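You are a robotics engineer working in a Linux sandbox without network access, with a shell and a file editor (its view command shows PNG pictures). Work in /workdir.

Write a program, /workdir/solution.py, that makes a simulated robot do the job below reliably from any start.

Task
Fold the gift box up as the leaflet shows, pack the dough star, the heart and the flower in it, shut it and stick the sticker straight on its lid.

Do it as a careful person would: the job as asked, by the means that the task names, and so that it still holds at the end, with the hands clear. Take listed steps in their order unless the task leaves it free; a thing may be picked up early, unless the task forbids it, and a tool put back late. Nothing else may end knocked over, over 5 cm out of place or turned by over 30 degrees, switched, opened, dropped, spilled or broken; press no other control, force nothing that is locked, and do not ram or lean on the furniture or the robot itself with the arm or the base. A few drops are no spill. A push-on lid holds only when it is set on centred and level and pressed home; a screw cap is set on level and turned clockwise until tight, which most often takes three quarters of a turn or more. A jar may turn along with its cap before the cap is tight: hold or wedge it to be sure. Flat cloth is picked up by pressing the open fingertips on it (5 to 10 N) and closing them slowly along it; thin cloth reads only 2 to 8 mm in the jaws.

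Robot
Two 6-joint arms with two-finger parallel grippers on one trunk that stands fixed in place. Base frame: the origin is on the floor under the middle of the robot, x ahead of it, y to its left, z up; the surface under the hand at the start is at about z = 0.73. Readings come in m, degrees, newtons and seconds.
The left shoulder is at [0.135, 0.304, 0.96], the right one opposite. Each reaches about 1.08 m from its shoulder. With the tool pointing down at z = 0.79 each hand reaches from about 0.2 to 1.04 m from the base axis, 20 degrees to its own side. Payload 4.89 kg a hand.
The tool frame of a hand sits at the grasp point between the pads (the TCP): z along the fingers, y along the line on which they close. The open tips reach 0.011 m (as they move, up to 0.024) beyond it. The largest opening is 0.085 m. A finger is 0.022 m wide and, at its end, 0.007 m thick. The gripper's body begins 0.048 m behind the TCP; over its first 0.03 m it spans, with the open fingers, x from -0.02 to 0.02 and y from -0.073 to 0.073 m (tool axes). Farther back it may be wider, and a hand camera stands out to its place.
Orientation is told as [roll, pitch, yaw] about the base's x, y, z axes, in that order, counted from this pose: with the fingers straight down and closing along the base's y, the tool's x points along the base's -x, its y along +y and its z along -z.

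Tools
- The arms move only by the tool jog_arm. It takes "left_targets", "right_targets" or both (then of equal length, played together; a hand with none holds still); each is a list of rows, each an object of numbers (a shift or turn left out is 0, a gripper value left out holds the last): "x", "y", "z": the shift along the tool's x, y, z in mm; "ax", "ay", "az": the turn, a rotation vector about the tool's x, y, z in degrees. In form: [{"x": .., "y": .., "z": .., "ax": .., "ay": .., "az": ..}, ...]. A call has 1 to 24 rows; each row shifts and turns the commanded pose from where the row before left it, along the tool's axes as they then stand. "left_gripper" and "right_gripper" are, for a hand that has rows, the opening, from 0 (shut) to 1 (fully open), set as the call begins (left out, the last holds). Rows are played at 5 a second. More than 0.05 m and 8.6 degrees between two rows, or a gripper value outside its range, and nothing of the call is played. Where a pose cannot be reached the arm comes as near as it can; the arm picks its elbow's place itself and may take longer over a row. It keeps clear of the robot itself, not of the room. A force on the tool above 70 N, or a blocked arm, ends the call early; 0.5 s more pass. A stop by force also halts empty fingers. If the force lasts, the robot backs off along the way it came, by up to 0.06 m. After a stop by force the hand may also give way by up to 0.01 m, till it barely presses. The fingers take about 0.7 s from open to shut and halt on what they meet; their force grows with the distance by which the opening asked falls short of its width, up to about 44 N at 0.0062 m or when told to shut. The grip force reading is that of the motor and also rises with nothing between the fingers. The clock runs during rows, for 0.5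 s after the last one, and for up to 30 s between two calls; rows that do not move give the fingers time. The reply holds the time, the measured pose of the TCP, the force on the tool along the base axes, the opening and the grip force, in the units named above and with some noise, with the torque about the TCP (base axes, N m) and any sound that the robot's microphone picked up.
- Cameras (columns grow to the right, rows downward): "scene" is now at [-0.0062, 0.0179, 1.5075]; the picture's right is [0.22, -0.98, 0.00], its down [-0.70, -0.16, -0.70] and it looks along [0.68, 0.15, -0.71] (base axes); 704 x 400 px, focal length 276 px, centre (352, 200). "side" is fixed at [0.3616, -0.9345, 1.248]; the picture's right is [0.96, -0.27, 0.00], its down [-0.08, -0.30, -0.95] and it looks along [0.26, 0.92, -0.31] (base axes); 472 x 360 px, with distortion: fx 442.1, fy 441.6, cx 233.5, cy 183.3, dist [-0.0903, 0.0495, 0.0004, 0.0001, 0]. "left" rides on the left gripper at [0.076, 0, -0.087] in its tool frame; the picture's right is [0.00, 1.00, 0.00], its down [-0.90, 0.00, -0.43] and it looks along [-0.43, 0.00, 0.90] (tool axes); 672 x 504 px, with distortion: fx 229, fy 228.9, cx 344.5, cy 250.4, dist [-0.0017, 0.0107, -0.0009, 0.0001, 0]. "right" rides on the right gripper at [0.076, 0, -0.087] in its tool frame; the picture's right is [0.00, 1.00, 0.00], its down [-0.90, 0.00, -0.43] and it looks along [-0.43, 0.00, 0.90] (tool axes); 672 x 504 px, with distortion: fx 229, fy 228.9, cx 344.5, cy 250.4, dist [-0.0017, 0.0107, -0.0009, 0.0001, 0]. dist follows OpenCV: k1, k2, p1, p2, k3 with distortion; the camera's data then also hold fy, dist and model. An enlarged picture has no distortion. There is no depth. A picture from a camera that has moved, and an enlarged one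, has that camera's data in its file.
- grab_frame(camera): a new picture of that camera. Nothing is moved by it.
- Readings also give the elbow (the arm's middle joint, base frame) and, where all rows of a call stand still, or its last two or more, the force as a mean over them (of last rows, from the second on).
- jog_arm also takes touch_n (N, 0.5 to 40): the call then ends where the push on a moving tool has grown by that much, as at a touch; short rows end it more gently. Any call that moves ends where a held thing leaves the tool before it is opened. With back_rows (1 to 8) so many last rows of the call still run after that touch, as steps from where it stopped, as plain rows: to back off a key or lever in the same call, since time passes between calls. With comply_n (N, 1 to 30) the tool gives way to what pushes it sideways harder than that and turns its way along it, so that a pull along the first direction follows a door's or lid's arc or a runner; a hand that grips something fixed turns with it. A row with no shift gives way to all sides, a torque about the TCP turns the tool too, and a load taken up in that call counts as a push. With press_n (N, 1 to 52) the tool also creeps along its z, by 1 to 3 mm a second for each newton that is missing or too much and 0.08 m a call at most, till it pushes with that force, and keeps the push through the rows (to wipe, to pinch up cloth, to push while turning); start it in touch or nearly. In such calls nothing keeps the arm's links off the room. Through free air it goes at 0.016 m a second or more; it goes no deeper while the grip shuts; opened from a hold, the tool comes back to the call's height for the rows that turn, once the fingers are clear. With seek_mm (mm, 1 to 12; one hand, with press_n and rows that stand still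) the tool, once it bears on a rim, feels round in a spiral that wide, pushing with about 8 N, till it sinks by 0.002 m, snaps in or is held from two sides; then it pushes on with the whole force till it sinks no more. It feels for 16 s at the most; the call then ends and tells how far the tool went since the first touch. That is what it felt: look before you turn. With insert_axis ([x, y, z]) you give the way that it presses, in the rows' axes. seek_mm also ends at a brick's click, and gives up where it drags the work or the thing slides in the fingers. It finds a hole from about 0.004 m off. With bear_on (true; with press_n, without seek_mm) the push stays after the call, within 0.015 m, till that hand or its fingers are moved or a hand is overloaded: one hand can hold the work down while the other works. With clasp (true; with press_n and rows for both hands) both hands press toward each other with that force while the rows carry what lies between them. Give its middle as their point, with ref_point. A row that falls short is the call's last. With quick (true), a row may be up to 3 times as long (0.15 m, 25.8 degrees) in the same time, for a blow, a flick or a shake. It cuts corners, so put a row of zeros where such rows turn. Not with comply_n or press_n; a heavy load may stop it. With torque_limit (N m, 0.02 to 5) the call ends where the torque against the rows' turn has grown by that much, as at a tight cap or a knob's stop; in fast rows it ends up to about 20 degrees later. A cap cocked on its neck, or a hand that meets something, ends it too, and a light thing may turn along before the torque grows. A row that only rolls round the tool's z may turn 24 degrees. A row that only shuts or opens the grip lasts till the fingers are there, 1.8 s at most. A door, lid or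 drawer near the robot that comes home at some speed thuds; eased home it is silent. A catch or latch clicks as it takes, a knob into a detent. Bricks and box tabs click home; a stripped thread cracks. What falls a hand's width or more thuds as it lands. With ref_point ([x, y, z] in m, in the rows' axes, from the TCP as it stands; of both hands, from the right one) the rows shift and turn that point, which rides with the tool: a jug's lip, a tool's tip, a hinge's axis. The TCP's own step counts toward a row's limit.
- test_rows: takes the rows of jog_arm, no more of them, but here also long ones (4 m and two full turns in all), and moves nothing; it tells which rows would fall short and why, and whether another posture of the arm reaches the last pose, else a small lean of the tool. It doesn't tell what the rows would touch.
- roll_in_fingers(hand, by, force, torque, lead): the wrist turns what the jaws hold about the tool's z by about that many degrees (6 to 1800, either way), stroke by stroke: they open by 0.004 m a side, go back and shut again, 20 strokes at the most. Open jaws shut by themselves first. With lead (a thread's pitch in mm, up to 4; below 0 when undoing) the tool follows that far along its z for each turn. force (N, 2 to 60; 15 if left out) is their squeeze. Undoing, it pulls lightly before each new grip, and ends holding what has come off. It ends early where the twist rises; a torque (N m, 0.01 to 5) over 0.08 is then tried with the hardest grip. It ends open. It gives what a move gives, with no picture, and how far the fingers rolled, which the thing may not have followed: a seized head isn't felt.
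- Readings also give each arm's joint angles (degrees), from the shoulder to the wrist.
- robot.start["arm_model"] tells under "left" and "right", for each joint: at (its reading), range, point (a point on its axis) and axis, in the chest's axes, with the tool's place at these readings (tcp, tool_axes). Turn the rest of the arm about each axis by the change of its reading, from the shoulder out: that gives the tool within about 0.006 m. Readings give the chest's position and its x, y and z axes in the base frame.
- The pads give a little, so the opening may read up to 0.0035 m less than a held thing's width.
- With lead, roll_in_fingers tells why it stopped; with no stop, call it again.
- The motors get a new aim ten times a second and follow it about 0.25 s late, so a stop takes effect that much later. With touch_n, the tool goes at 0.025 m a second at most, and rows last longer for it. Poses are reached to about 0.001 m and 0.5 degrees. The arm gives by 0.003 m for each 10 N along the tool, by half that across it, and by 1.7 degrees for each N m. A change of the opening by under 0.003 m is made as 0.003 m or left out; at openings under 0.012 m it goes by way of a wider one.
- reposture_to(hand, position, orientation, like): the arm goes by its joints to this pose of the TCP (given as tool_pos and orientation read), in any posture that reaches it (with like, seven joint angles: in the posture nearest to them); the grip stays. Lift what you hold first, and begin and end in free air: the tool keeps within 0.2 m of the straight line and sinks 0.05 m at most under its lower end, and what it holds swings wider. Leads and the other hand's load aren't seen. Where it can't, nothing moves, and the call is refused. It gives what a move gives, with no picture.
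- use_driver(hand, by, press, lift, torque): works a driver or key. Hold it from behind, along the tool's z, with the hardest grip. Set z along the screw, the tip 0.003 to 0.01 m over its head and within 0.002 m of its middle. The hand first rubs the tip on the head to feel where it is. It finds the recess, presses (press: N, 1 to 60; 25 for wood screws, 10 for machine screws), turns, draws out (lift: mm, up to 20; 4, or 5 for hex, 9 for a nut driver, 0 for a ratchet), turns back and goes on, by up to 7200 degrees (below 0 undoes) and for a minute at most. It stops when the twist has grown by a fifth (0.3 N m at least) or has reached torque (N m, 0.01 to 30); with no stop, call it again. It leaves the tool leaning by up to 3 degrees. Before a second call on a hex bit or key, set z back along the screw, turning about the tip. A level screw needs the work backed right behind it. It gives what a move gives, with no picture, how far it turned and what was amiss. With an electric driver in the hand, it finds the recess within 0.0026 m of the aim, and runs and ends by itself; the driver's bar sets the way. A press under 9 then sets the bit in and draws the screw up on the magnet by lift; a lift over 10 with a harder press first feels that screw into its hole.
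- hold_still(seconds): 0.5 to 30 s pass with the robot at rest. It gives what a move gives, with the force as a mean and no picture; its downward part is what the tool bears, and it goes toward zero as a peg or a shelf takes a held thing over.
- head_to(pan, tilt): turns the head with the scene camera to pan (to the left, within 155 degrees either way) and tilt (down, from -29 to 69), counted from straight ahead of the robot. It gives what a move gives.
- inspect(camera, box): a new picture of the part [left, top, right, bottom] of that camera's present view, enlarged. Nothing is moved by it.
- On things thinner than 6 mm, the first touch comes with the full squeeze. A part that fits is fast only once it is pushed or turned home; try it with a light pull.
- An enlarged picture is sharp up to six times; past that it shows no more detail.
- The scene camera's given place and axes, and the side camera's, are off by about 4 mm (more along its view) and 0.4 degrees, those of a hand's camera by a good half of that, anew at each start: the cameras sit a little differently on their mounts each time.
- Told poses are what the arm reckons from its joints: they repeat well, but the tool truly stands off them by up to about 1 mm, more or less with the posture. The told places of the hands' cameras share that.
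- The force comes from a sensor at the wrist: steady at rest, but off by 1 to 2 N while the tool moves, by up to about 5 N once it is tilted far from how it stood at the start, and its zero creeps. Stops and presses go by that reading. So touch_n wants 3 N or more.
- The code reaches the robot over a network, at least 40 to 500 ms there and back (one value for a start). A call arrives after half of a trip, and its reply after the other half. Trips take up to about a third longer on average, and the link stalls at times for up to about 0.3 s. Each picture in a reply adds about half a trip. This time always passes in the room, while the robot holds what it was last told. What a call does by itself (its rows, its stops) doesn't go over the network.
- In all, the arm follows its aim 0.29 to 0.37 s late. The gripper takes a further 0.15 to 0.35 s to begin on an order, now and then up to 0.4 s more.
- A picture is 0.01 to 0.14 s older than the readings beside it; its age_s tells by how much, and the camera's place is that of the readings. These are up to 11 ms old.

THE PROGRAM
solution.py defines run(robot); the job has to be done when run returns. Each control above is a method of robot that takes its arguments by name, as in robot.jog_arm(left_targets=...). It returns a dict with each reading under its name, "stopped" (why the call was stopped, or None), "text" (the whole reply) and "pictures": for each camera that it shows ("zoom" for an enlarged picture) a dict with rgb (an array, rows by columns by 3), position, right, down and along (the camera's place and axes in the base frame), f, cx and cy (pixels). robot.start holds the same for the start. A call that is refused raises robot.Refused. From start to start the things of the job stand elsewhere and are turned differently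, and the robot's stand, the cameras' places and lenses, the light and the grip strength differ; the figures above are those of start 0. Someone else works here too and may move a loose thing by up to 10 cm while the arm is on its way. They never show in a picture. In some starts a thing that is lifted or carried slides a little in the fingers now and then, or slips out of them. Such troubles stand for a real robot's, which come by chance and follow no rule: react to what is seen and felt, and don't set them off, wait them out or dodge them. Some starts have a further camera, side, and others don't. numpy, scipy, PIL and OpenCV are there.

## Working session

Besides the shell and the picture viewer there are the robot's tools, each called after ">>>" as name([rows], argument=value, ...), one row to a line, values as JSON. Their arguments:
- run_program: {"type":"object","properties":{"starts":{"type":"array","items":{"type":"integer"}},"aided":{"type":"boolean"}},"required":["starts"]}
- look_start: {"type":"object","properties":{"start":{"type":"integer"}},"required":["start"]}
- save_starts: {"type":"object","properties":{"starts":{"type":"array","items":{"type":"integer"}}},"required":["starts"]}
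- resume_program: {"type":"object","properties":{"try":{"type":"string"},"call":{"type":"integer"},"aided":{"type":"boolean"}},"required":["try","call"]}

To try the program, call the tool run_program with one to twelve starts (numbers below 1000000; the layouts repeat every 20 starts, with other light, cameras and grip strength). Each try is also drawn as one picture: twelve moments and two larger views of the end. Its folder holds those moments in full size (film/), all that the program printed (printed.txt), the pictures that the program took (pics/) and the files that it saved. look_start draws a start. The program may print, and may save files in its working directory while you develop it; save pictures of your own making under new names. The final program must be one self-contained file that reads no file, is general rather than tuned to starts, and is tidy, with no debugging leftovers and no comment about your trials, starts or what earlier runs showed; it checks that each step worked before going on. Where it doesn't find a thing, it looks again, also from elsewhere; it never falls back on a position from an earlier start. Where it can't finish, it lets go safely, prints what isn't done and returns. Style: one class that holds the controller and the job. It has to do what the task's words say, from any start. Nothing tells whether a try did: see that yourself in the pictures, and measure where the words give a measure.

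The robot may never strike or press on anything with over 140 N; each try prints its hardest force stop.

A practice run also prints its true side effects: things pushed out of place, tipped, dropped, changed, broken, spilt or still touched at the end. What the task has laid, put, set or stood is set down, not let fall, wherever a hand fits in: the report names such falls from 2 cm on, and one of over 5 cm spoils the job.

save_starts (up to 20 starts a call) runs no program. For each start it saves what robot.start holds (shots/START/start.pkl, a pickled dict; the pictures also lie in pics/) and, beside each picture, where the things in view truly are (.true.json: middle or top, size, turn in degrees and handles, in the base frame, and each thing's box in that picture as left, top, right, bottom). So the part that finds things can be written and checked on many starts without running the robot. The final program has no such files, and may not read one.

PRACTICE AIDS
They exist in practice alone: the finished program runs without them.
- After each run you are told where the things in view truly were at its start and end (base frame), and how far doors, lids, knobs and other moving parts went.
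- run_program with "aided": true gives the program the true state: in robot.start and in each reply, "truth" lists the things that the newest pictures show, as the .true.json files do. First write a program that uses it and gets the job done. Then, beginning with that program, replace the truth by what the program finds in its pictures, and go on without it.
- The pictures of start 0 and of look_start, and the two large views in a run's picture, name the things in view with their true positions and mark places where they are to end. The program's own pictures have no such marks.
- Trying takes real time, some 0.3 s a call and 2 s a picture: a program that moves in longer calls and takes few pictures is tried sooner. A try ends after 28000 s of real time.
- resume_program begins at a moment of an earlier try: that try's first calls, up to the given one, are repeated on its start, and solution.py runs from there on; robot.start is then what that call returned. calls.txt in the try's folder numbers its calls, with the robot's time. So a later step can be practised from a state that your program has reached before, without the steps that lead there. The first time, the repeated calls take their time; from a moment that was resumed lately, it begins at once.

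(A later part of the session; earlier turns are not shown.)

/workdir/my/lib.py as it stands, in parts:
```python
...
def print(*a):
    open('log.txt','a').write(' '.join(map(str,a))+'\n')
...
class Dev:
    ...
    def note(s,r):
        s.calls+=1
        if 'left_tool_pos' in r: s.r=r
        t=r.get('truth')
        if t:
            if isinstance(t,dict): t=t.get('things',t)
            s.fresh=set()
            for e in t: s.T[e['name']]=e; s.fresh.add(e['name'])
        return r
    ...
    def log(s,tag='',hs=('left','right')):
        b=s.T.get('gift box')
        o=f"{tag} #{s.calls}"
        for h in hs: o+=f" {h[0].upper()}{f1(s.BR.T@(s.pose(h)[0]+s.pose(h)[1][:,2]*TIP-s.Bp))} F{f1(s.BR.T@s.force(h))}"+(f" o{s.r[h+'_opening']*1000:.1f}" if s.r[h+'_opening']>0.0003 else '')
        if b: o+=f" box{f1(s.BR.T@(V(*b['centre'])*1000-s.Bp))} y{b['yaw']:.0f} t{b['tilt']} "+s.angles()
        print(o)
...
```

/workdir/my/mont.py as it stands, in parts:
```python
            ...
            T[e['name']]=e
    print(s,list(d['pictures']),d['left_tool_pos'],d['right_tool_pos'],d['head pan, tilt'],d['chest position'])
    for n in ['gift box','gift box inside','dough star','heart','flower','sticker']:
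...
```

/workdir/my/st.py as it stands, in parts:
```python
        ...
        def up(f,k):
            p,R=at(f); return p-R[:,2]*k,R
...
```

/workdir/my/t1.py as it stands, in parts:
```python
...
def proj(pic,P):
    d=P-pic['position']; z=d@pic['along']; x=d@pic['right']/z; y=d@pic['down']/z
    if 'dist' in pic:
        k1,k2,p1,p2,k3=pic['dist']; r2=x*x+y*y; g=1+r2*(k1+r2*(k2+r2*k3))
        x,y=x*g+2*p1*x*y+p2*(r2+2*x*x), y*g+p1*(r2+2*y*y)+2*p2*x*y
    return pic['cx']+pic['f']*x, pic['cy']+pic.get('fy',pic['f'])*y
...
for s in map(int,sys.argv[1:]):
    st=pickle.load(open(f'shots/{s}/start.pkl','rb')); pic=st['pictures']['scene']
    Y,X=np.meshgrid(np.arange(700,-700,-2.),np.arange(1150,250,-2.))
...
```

View /workdir/my/a.png

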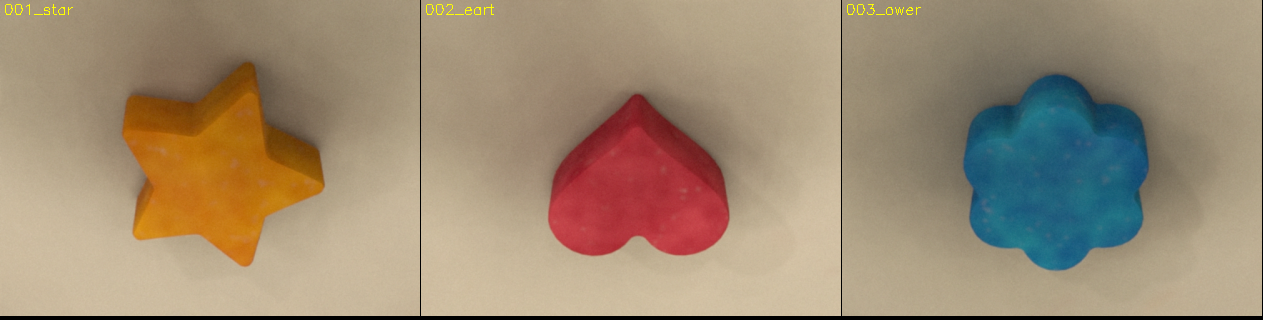

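```bash
cd /workdir
cat my/t1.py | head -40; grep -h "held thing" -r runs/039_start3/printed.txt runs/039_start3/calls.txt | head -2
cat > my/t2.py <<'E'
import pickle,json,glob,numpy as np,cv2
tiles=[]
for s in range(20):
    st=pickle.load(open(f'shots/{s}/start.pkl','rb')); pic=st['pictures']['scene']
    X,Y=np.meshgrid(np.arange(1100,300,-4.),np.arange(620,-620,-4.),indexing='ij')
    P=np.stack([X,Y,0*X+730],-1)/1000-pic['position']; z=P@pic['along']
    u=pic['cx']+pic['f']*(P@pic['right'])/z; v=pic['cy']+pic['f']*(P@pic['down'])/z
    im=cv2.remap(pic['rgb'][:,:,::-1].copy(),u.astype('f4'),v.astype('f4'),1)
    cv2.putText(im,str(s),(3,195),0,0.6,(0,255,255),2); tiles.append(im)
    if s<20: print(s,np.round(pic['position'],3),round(pic['f']),pic['rgb'].shape,pic.get('dist'),st.get('head pan, tilt'),np.round(st['left_tool_pos'],2),np.round(st['right_tool_pos'],2),round(st['pictures']['left']['f']),st['pictures']['left']['rgb'].shape[:2])
cv2.imwrite('my/a.png',np.vstack([np.hstack(tiles[i:i+4]) for i in range(0,20,4)]))
E
python3 my/t2.py
```

```text
import pickle,numpy as np,cv2,sys,json,glob
def proj(pic,P):
    d=P-pic['position']; z=d@pic['along']; x=d@pic['right']/z; y=d@pic['down']/z
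    if 'dist' in pic:
        k1,k2,p1,p2,k3=pic['dist']; r2=x*x+y*y; g=1+r2*(k1+r2*(k2+r2*k3))
        x,y=x*g+2*p1*x*y+p2*(r2+2*x*x), y*g+p1*(r2+2*y*y)+2*p2*x*y
    return pic['cx']+pic['f']*x, pic['cy']+pic.get('fy',pic['f'])*y
ims=[]
for s in map(int,sys.argv[1:]):
    st=pickle.load(open(f'shots/{s}/start.pkl','rb')); pic=st['pictures']['scene']
    Y,X=np.meshgrid(np.arange(700,-700,-2.),np.arange(1150,250,-2.))
    u,v=proj(pic,np.stack([X,Y,X*0+730],-1)/1000)
    im=cv2.remap(pic['rgb'],u.astype('f4'),v.astype('f4'),cv2.INTER_CUBIC)[:,:,::-1].copy()
    for x in range(300,1101,100):
        for y in range(-600,601,100): cv2.drawMarker(im,((700-y)//2,(1150-x)//2),(0,255,0) if y else (0,255,255),0,5)
        cv2.putText(im,str(x),(0,(1150-x)//2),0,.4,(0,255,255))
    cv2.putText(im,str(s),(40,20),0,.7,(0,255,255)); ims.append(im)
if len(ims)%2 and len(ims)>1: ims.append(ims[0]*0)
cv2.imwrite('my/a.png',np.vstack([np.hstack(ims[i:i+2]) for i in range(0,len(ims),2)]))
0 [-0.006  0.018  1.508] 276 (400, 704, 3) None [12.6, 45.5] [0.56 0.58 1.05] [0.56 0.01 1.05] 229 (504, 672)
1 [-7.000e-03 -1.000e-03  1.503e+00] 272 (400, 704, 3) None [-0.4, 48.4] [0.63 0.35 1.  ] [ 0.69 -0.25  1.01] 229 (504, 672)
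2 [-0.005  0.01   1.508] 242 (400, 704, 3) None [7.1, 45.4] [0.51 0.47 1.02] [ 0.56 -0.07  1.03] 229 (504, 672)
3 [-0.004  0.004  1.507] 266 (400, 704, 3) None [2.5, 45.5] [0.52 0.4  1.07] [ 0.55 -0.1   1.05] 229 (504, 672)
4 [-0.009  0.008  1.501] 285 (400, 704, 3) None [6.3, 50.1] [0.58 0.55 1.02] [ 0.64 -0.09  1.01] 229 (504, 672)
5 [-0.013  0.015  1.497] 328 (400, 704, 3) None [11.7, 52.9] [0.64 0.42 1.05] [ 0.63 -0.14  1.04] 229 (504, 672)
6 [-0.004  0.01   1.508] 251 (400, 704, 3) None [7.3, 44.8] [0.6  0.37 0.99] [ 0.54 -0.13  0.98] 229 (504, 672)
7 [-4.000e-03  1.000e-03  1.508e+00] 256 (400, 704, 3) None [1.0, 44.8] [0.59 0.35 0.99] [ 0.62 -0.11  1.05] 229 (504, 672)
8 [-0.004  0.012  1.509] 297 (400, 704, 3) None [8.5, 44.2] [0.56 0.37 1.02] [ 0.56 -0.05  1.02] 229 (504, 672)
9 [-0.008  0.004  1.501] 263 (400, 704, 3) None [2.6, 50.0] [0.58 0.49 0.97] [ 0.56 -0.05  0.99] 229 (504, 672)
10 [-0.006 -0.     1.505] 299 (400, 704, 3) None [-0.1, 47.0] [0.68 0.42 1.03] [ 0.59 -0.13  0.98] 229 (504, 672)
11 [-0.015 -0.008  1.492] 243 (400, 704, 3) None [-6.0, 56.7] [0.59 0.43 0.97] [ 0.55 -0.08  1.06] 229 (504, 672)
12 [-0.007 -0.007  1.504] 245 (400, 704, 3) None [-5.2, 48.3] [0.62 0.3  1.05] [ 0.56 -0.28  1.01] 229 (504, 672)
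13 [-0.009 -0.004  1.5  ] 330 (400, 704, 3) None [-2.7, 50.8] [0.7  0.38 0.98] [ 0.55 -0.24  1.05] 229 (504, 672)
14 [-0.005 -0.004  1.506] 269 (400, 704, 3) None [-2.9, 46.4] [0.57 0.35 0.98] [ 0.73 -0.29  0.97] 229 (504, 672)
15 [-0.009 -0.004  1.501] 292 (400, 704, 3) None [-3.1, 50.4] [0.53 0.18 0.98] [ 0.62 -0.23  1.03] 229 (504, 672)
16 [-0.009  0.006  1.5  ] 299 (400, 704, 3) None [4.3, 50.6] [0.46 0.43 1.01] [ 0.56 -0.02  1.03] 229 (504, 672)
17 [-8.000e-03 -1.000e-03  1.502e+00] 325 (400, 704, 3) None [-0.9, 49.7] [0.63 0.44 1.03] [ 0.65 -0.18  1.  ] 229 (504, 672)
18 [-0.01  -0.004  1.499] 320 (400, 704, 3) None [-3.0, 51.5] [0.53 0.28 1.07] [ 0.55 -0.13  1.07] 229 (504, 672)
19 [-0.009  0.016  1.503] 324 (400, 704, 3) None [11.6, 48.9] [0.48 0.5  1.05] [ 0.55 -0.09  1.03] 229 (504, 672)
```

View /workdir/my/a.png

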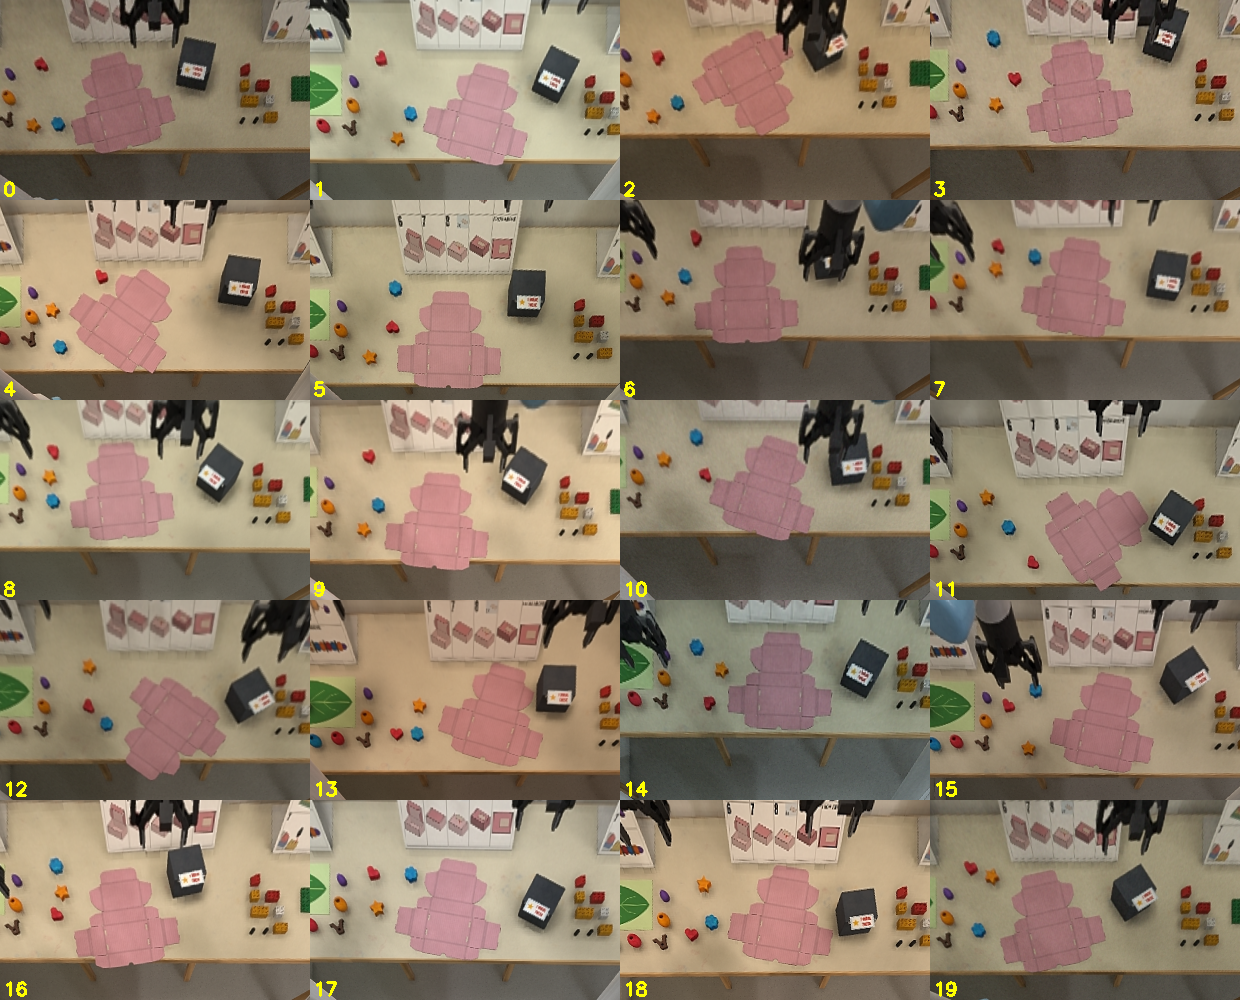

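```bash
cd /workdir
cat > my/p1.py <<'E'
"""Fold a gift box from its flat blank, pack three dough shapes, shut it and stick the sticker on.

Lengths are in millimetres and angles in degrees. A pose is a pair (point, rotation matrix).
The box frame sits under the middle of the box's base: x to the right, y toward the lid, z up.
"""
import re

import cv2
import numpy as np
from scipy.spatial.transform import Rotation

HANDS = ('left', 'right')
SIDE = {'left': -1, 'right': 1}
OTHER = {'left': 'right', 'right': 'left'}

FULL_OPENING = 85.0
TIP = 24.0                      # the shut fingertips reach this far beyond the TCP
FINGERTIP = np.array([(x, y * width, z) for x in (-11, 11) for y in (-1, 1) for width, z in ((7, 0), (12.5, -6))])
HAND_HULL = np.array([(x, y, z) for x, width, z in ((-20, 73, -75), (20, 73, -75), (92, 15, -110), (-55, 20, -120),
                                                    (-45, 45, -170), (45, 45, -170), (-60, 60, -230), (60, 60, -230))
                      for y in (-width, width)])
ARM_BASE = {'left': (60, 420), 'right': (60, -420)}
ARM_REACH = 890                 # from the arm's base axis, with the tool pointing down

CARD = 3.0
HALF_DEPTH = 56.5               # from the base's middle to the front and the back crease
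LID_HINGE = (57.5, 56.5)        # y and z, once the back wall stands
LID_LENGTH = 109.5
EDGE_GAP = 76                   # base's middle behind the table's edge: the front wall overhangs
BLANK_MIDDLE = (0, 55, 0)

# Each panel: parent, anticlockwise outline that starts and ends on its crease, indices of its cut edges.
PANELS = {
    'base': (None, [(-88, -56.5), (88, -56.5), (88, 56.5), (-88, 56.5)], ()),
    'front': ('base', [(-85, -56.5), (-85, -111.5), (85, -111.5), (85, -56.5)], (1,)),
    'back': ('base', [(85, 56.5), (85, 111.5), (-85, 111.5), (-85, 56.5)], ()),
    'lid': ('back', [(77.5, 111.5), (77.5, 221), (-77.5, 221), (-77.5, 111.5)], ()),
    'tuck': ('lid', [(72.5, 221), (72.5, 248), (69.5, 259), (61.5, 267), (50.5, 270), (-50.5, 270), (-61.5, 267),
                     (-69.5, 259), (-72.5, 248), (-72.5, 221)], range(9)),
    'right front ear': ('front', [(85, -110), (112, -107), (137.5, -93.5), (137.5, -63), (134, -59.5), (85, -59.5)],
                        range(5)),
    'right back ear': ('back', [(85, 59.5), (134, 59.5), (137.5, 63), (137.5, 93.5), (112, 107), (85, 110)], range(5)),
    'right wall': ('base', [(88, -57.5), (143, -57.5), (143, 57.5), (88, 57.5)], (0, 2)),
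    'right rim': ('right wall', [(143, -55), (150, -55), (150, 55), (143, 55)], (0, 2)),
    'right lining': ('right rim', [(150, -54), (204, -51), (204, 51), (150, 54)], range(3)),
    'right wing': ('lid', [(77.5, 114), (95, 119), (110, 131), (120, 146), (123.5, 161), (123.5, 199), (77.5, 215)],
                   range(6)),
}
PANELS.update({name.replace('right', 'left'): (parent.replace('right', 'left'), [(-x, y) for x, y in outline[::-1]], cuts)
               for name, (parent, outline, cuts) in PANELS.items() if name.startswith('right')})


def vector(*values):
    return np.array(values, float)


def cos_sin(degrees):
    return np.cos(np.radians(degrees)), np.sin(np.radians(degrees))


def turned(axis, degrees):
    """Rotation matrix about 'x', 'y', 'z' or a vector."""
    axis = np.eye(3)['xyz'.index(axis)] if isinstance(axis, str) else axis / np.linalg.norm(axis)
    return Rotation.from_rotvec(axis * np.radians(degrees)).as_matrix()


def wrapped(degrees):
    return (degrees + 180) % 360 - 180


def heading(rotation):
    return np.degrees(np.arctan2(rotation[1, 0], rotation[0, 0]))


def outof(frame, points):
    """Points given in a frame, expressed in that frame's parent."""
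    return np.asarray(points, float) @ frame[1].T + frame[0]


def into(frame, points):
    return (np.asarray(points, float) - frame[0]) @ frame[1]


def compose(frame, pose):
    return outof(frame, pose[0]), frame[1] @ pose[1]


def flat(outline, z=0.0):
    return np.column_stack([outline, np.full(len(outline), z)])


def polar_outline(radii, angles):
    return np.column_stack(cos_sin(np.asarray(angles, float))) * np.asarray(radii, float)[:, None]
E
cat > my/p3.py <<'E'

    # ------------------------------------------------------------------ pictures

    def view(self, camera, picture):
        """A picture with its camera's pose; the scene camera's pose is corrected by the calibration."""
        pose = 1000 * np.array(picture['position']), np.array([picture[k] for k in ('right', 'down', 'along')]).T
        if camera == 'scene':
            pose = compose(self.scene_correction, pose)
        return dict(picture, camera=camera, pose=pose)

    def grab(self, camera):
        view = self.view(camera, self.call('grab_frame', camera=camera)['pictures'][camera])
        self.frames[camera] = view
        if camera not in self.table_colour:
            ahead = np.mgrid[-150:151:10, -400:401:10].reshape(2, -1).T + (self.box['x'], self.box['y'])
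            colours = self.sample(view, view['rgb'], flat(ahead, self.box['z'])[None])[0].astype(float)
            colours = colours[colours[:, 1] > 0.6 * np.percentile(colours[:, 1], 90)]
            self.table_colour[camera] = np.median(np.log(colours + 4), axis=0)
        return view

    def zoom(self, camera, points, margin):
        """An enlarged picture of the part of the camera's last frame that shows these points."""
        frame = self.frames[camera]
        pixels = self.project(frame, points)
        margin *= frame['f'] / into(frame['pose'], points)[:, 2].min()
        size = np.array(frame['rgb'].shape[1::-1])
        low = np.clip(pixels.min(axis=0) - margin, 0, size - 40)
        high = np.clip(pixels.max(axis=0) + margin, low + 40, size)
        box = [int(v) for v in (*low, *high)]
        return self.view(camera, self.call('inspect', camera=camera, box=box)['pictures']['zoom'])

    @staticmethod
    def project(view, points):
        seen = into(view['pose'], points)
        depth = np.maximum(seen[..., 2], 10)
        x, y = seen[..., 0] / depth, seen[..., 1] / depth
        if view.get('dist') is not None:
            k1, k2, p1, p2, k3 = view['dist']
            r2 = np.minimum(x * x + y * y, 4)
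            gain = 1 + r2 * (k1 + r2 * (k2 + r2 * k3))
            x, y = x * gain + 2 * p1 * x * y + p2 * (r2 + 2 * x * x), y * gain + 2 * p2 * x * y + p1 * (r2 + 2 * y * y)
        return np.stack([view['cx'] + view['f'] * x, view['cy'] + view.get('fy', view['f']) * y], axis=-1)

    def sample(self, view, image, points):
        return cv2.remap(image, self.project(view, points).astype('f4'), None, cv2.INTER_LINEAR)

    def plan_view(self, view, image, frame, reach, cell):
        """The image laid onto the plane z = 0 of a frame: columns along x, rows along y, the origin in the middle."""
        steps = np.arange(-int(reach / cell), int(reach / cell) + 1) * cell
        x, y = np.meshgrid(steps, steps)
        return self.sample(view, image, outof(frame, np.stack([x, y, 0 * x], axis=-1)))

    def tints(self, view):
        """Redness, blueness and lightness of each pixel, as logarithms relative to the table top."""
        logs = np.log(cv2.GaussianBlur(view['rgb'].astype('f4'), (0, 0), 0.6) + 4)
        red, green, blue = cv2.split(logs - self.table_colour[view['camera']].astype('f4'))
        return red - green, blue - green, green

    def card_and_table(self, view):
        """How much each pixel looks like the pink card (0 to 1), and which pixels show the bare table."""
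        red, blue, light = self.tints(view)
        card = np.clip(np.minimum((red + 0.7 * blue - 0.12) / 0.3, (red - 0.04) / 0.16), 0, 1) * (light > -2)
        table = (np.hypot(red, blue) < 0.15) & (light > -0.9)
        return card.astype('f4'), table

    def match(self, view, likeness, frame, faces, turns, reach, cell):
        """Where, within reach of a frame's origin, a body stands best on that frame's plane.

        Returns the quality (1 for a perfect silhouette) and the body's pose.
        """
        eye = into(frame, view['pose'][0])
        shadows = [[(eye + (face @ turned('z', turn).T - eye) * eye[2] / (eye[2] - face[:, 2:]))[:, :2] for face in faces]
                   for turn in turns]
        half = int(max(np.abs(np.vstack(shadow)).max() for shadow in shadows) / cell) + 10
        plan = self.plan_view(view, likeness, frame, reach + half * cell, cell)
        best = (-np.inf, None)
        for turn, shadow in zip(turns, shadows):
            fine = np.zeros((4 * (2 * half + 1),) * 2, 'f4')
            for polygon in shadow:
                cv2.fillPoly(fine, [np.int32((polygon / cell + half) * 4 + 2)], 1)
            body = cv2.resize(fine, None, fx=0.25, fy=0.25, interpolation=cv2.INTER_AREA)
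            kernel = (2 * body - cv2.dilate(body, np.ones((15, 15), 'u1'))) / body.sum()
            scores = cv2.matchTemplate(plan, kernel, cv2.TM_CCORR)
            _, quality, _, place = cv2.minMaxLoc(scores)
            if quality > best[0]:
                shift = (np.array(place) - (len(scores) - 1) / 2) * cell
                best = quality, compose(frame, (vector(*shift, 0), turned('z', turn)))
        return best

    # ------------------------------------------------------------------ seeing the box

    @staticmethod
    def frame_of(box):
        return (vector(box['x'], box['y'], box['z']),
                Rotation.from_euler('xyz', [box['pitch'], box['roll'], box['yaw']], degrees=True).as_matrix())

    @staticmethod
    def panel_poses(box, frame):
        poses = {}
        for name, (parent, outline, _) in PANELS.items():
            if parent is None:
                poses[name] = frame
            else:
                start, end = flat([outline[0], outline[-1]], CARD / 2)
                fold = turned(start - end, box[name])
                poses[name] = compose(poses[parent], (start - fold @ start, fold))
        return poses

    def box_faces(self, frame):
        return [outof(pose, flat(PANELS[name][1], CARD)) for name, pose in self.panel_poses(self.box, frame).items()]

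    def draw_box(self, view, box):
        """The card as the view should show it: 1 on its faces, 0 on its cut edges and beside it."""
        height, width = view['rgb'].shape[:2]
        image = np.zeros((2 * height, 2 * width), 'u1')
        eye = view['pose'][0]
        panels = []
        for name, pose in self.panel_poses(box, self.frame_of(box)).items():
            _, outline, cuts = PANELS[name]
            if not (name.endswith('ear') and box[name.split()[0] + ' rim'] > 45):
                near = CARD * (into(pose, eye)[2] > CARD / 2)
                faces = outof(pose, [flat(outline, near), flat(outline, CARD - near)])
                panels.append((np.linalg.norm(faces.mean(axis=(0, 1)) - eye), faces, cuts))
        for distance, faces, cuts in sorted(panels, key=lambda panel: -panel[0]):
            near, far = np.int32(self.project(view, faces) * 32 + 8)
            cv2.line(image, (near[0] + far[0]) // 2, (near[-1] + far[-1]) // 2, 255,
                     max(1, int(2 * CARD * view['f'] / distance) - 1), shift=4)
            for i in cuts:
                cv2.fillConvexPoly(image, np.array([near[i], near[i + 1], far[i + 1], far[i]]), 0, shift=4)
            cv2.fillConvexPoly(image, near, 255, shift=4)
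        return cv2.resize(image, (width, height), interpolation=cv2.INTER_AREA).astype('f4') / 255

    def fit_box(self, view, box, spreads, scans=None):
        """Fit the model of the box to a view.

        spreads names the values that may change, with their uncertainty; scans lists, for creases that may be
        far off, the angles to try. Returns the fitted values and the share of the model's outline that is seen.
        """
        box, prior = dict(box), dict(box)
        card, table = self.card_and_table(view)
        scale = view['f'] / np.linalg.norm(self.frame_of(box)[0] - view['pose'][0])
        brush = np.ones((int(4 * scale) * 2 + 1,) * 2, 'u1')
        hidden = cv2.dilate(cv2.morphologyEx(np.uint8((card < 0.5) & ~table), cv2.MORPH_OPEN, brush), np.ones((3, 3), 'u1'))
        evidence = cv2.GaussianBlur((2 * card - 1) * (hidden == 0), (0, 0), scale)
        for blur in (5, 5, 2.5, 2.5, 1.2, 1.2, 0.8):
            if blur in (5, 1.2):
                for name, angles in (scans or {}).items():
                    scores = [np.vdot(self.draw_box(view, {**box, name: a}), evidence) for a in angles]
                    box[name] = prior[name] = float(angles[np.argmax(scores)])

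            def soft(image):
                return cv2.GaussianBlur(image, (0, 0), blur * scale)

            drawn = self.draw_box(view, box)
            slopes = [soft((self.draw_box(view, {**box, name: box[name] + step})
                            - self.draw_box(view, {**box, name: box[name] - step})) * (hidden == 0)) / (2 * step)
                      for name in spreads for step in [blur * (0.6 if name in 'x y z' else 0.3)]]
            slopes.append(soft(cv2.morphologyEx(drawn, cv2.MORPH_GRADIENT, np.ones((3, 3), 'u1')) * (hidden == 0)))
            jacobian = np.array([slope.ravel() for slope in slopes]) * (0.2 * np.sqrt(blur) / scale)
            error = soft((card - drawn) * (hidden == 0)).ravel() * (0.2 * np.sqrt(blur) / scale)
            weights = 1 / np.array([*spreads.values(), 10.0]) ** 2
            offsets = np.array([prior[name] - box[name] for name in spreads] + [0])
            change = np.linalg.solve(jacobian @ jacobian.T + np.diag(weights), jacobian @ error + weights * offsets)
            for name, amount in zip(spreads, change):
                box[name] += amount
        drawn = self.draw_box(view, box)
        band = cv2.morphologyEx(np.uint8(drawn > 0.5), cv2.MORPH_GRADIENT, brush) > hidden
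        inside, outside = band & (drawn > 0.9), band & (drawn < 0.1)
        return box, (card[inside].sum() / (inside.sum() + 100) - card[outside].sum() / (outside.sum() + 1))
E
cat > my/v1.py <<'E'
import sys,pickle,glob,json,time
src=open('my/p1.py').read()+"\nclass J:\n    pass\n"+open('my/p3.py').read()
exec(src)
NM={'front wall':'front','back wall':'back','lid':'lid','tuck flap':'tuck'}
for h in HANDS: NM.update({f'{h} front ear':f'{h} front ear',f'{h} back ear':f'{h} back ear',f'{h} outer wall':f'{h} wall',f'{h} wall top':f'{h} rim',f'{h} inner wall':f'{h} lining',f'{h} lid wing':f'{h} wing'})
def truebox(T,b=None):
    b=dict(b or dict.fromkeys([*PANELS,'pitch','roll'],0.0)); e=T['gift box']
    b.update(x=e['centre'][0]*1000,y=e['centre'][1]*1000,z=730.,yaw=e['yaw'])
    for k,v in NM.items():
        if 'gift box '+k in T: b[v]=T['gift box '+k]['now']
    return b
def job(start):
    j=J(); j.scene_correction=(np.zeros(3),np.eye(3)); j.frames={}; j.table_colour={}
    st=pickle.load(open(f'shots/{start}/start.pkl','rb')); T={}
    for f in glob.glob(f'shots/{start}/pics/*.true.json'):
        t=json.load(open(f)); t=t.get('things',t) if isinstance(t,dict) else t
        for e in t: T[e['name']]=e
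    j.box=truebox(T); j.call=lambda n,**k: st; j.T=T
    return j
def overlay(j,v,b):
    im=v['rgb'][:,:,::-1].copy(); d=j.draw_box(v,b)
    e=cv2.Canny(np.uint8(d*255),100,200)>0; im[e]=(0,255,0)
    c,t=j.card_and_table(v); m=np.dstack([t*120,d*100,c*255]).astype('u1')
    return np.hstack([im,m])
if __name__=='__main__':
    j=job(3); j.grab('scene'); out=[]
    for f in sorted(glob.glob('runs/02[5-9]*/p*.pkl')+glob.glob('runs/03[0157]*/p*.pkl')):
        pic,T,r=pickle.load(open(f,'rb'))
        if pic['position'][2]<1.4: continue
        v=j.view('scene',pic); b=truebox(T); t=time.time()
        if 'gift box right wall top' in T and b['right rim']>45: b['left rim']=79; b['left lining']=100; b['left wall']=90
        b2,q=j.fit_box(v,b,dict(x=20,y=20,yaw=10))
        print(f[5:8],f[-12:-4],pic['rgb'].shape,'q %.2f'%q,[round(b2[k]-b[k],1) for k in('x','y','yaw')],'%.1fs'%(time.time()-t))
        out.append(cv2.resize(overlay(j,v,b2),(800,227),interpolation=cv2.INTER_AREA))
    sel=[out[i] for i in np.linspace(0,len(out)-1,8).astype(int)]
    cv2.imwrite('my/a.png',np.vstack([np.hstack(sel[i:i+2]) for i in range(0,8,2)]))
E
python3 my/v1.py
```

```text
025 001_back (400, 704, 3) q 0.64 [np.float64(4.3), np.float64(-4.5), np.float64(-0.2)] 0.2s
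026 001_side (400, 704, 3) q 0.66 [np.float64(4.9), np.float64(-1.5), np.float64(-0.3)] 0.2s
026 002_side (400, 704, 3) q 0.68 [np.float64(4.9), np.float64(-1.6), np.float64(-0.2)] 0.2s
026 003_side (400, 704, 3) q 0.67 [np.float64(5.0), np.float64(-1.4), np.float64(-0.2)] 0.2s
026 004_side (400, 704, 3) q 0.23 [np.float64(6.9), np.float64(11.9), np.float64(-2.1)] 0.2s
027 001_side (400, 704, 3) q 0.23 [np.float64(6.7), np.float64(11.7), np.float64(-1.9)] 0.2s
028 001_side (400, 704, 3) q 0.64 [np.float64(5.1), np.float64(-2.4), np.float64(-0.3)] 0.2s
029 001_side (400, 704, 3) q 0.62 [np.float64(5.0), np.float64(-3.4), np.float64(-0.5)] 0.2s
030 001_tuck (400, 704, 3) q 0.66 [np.float64(6.1), np.float64(-3.1), np.float64(-0.3)] 0.2s
030 002_wing (400, 704, 3) q 0.26 [np.float64(9.8), np.float64(-4.6), np.float64(-1.5)] 0.2s
030 003_wing (400, 704, 3) q 0.37 [np.float64(9.8), np.float64(0.4), np.float64(2.1)] 0.2s
030 04_crimp (400, 704, 3) q 0.57 [np.float64(6.5), np.float64(-2.5), np.float64(0.5)] 0.2s
031 001_shut (400, 704, 3) q 0.50 [np.float64(4.4), np.float64(-5.7), np.float64(-0.3)] 0.2s
031 002_shut (400, 704, 3) q 0.73 [np.float64(5.3), np.float64(-3.0), np.float64(-0.5)] 0.2s
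031 003_shut (400, 704, 3) q 0.72 [np.float64(4.5), np.float64(-2.4), np.float64(0.3)] 0.2s
035 001_shut (400, 704, 3) q 0.40 [np.float64(4.4), np.float64(-0.0), np.float64(0.2)] 0.2s
035 002_shut (400, 704, 3) q 0.59 [np.float64(5.1), np.float64(-1.4), np.float64(-0.5)] 0.2s
035 003_shut (400, 704, 3) q 0.72 [np.float64(4.8), np.float64(-3.1), np.float64(-0.2)] 0.2s
037 005_away (400, 704, 3) q 0.68 [np.float64(4.5), np.float64(-3.2), np.float64(-0.6)] 0.2s
```

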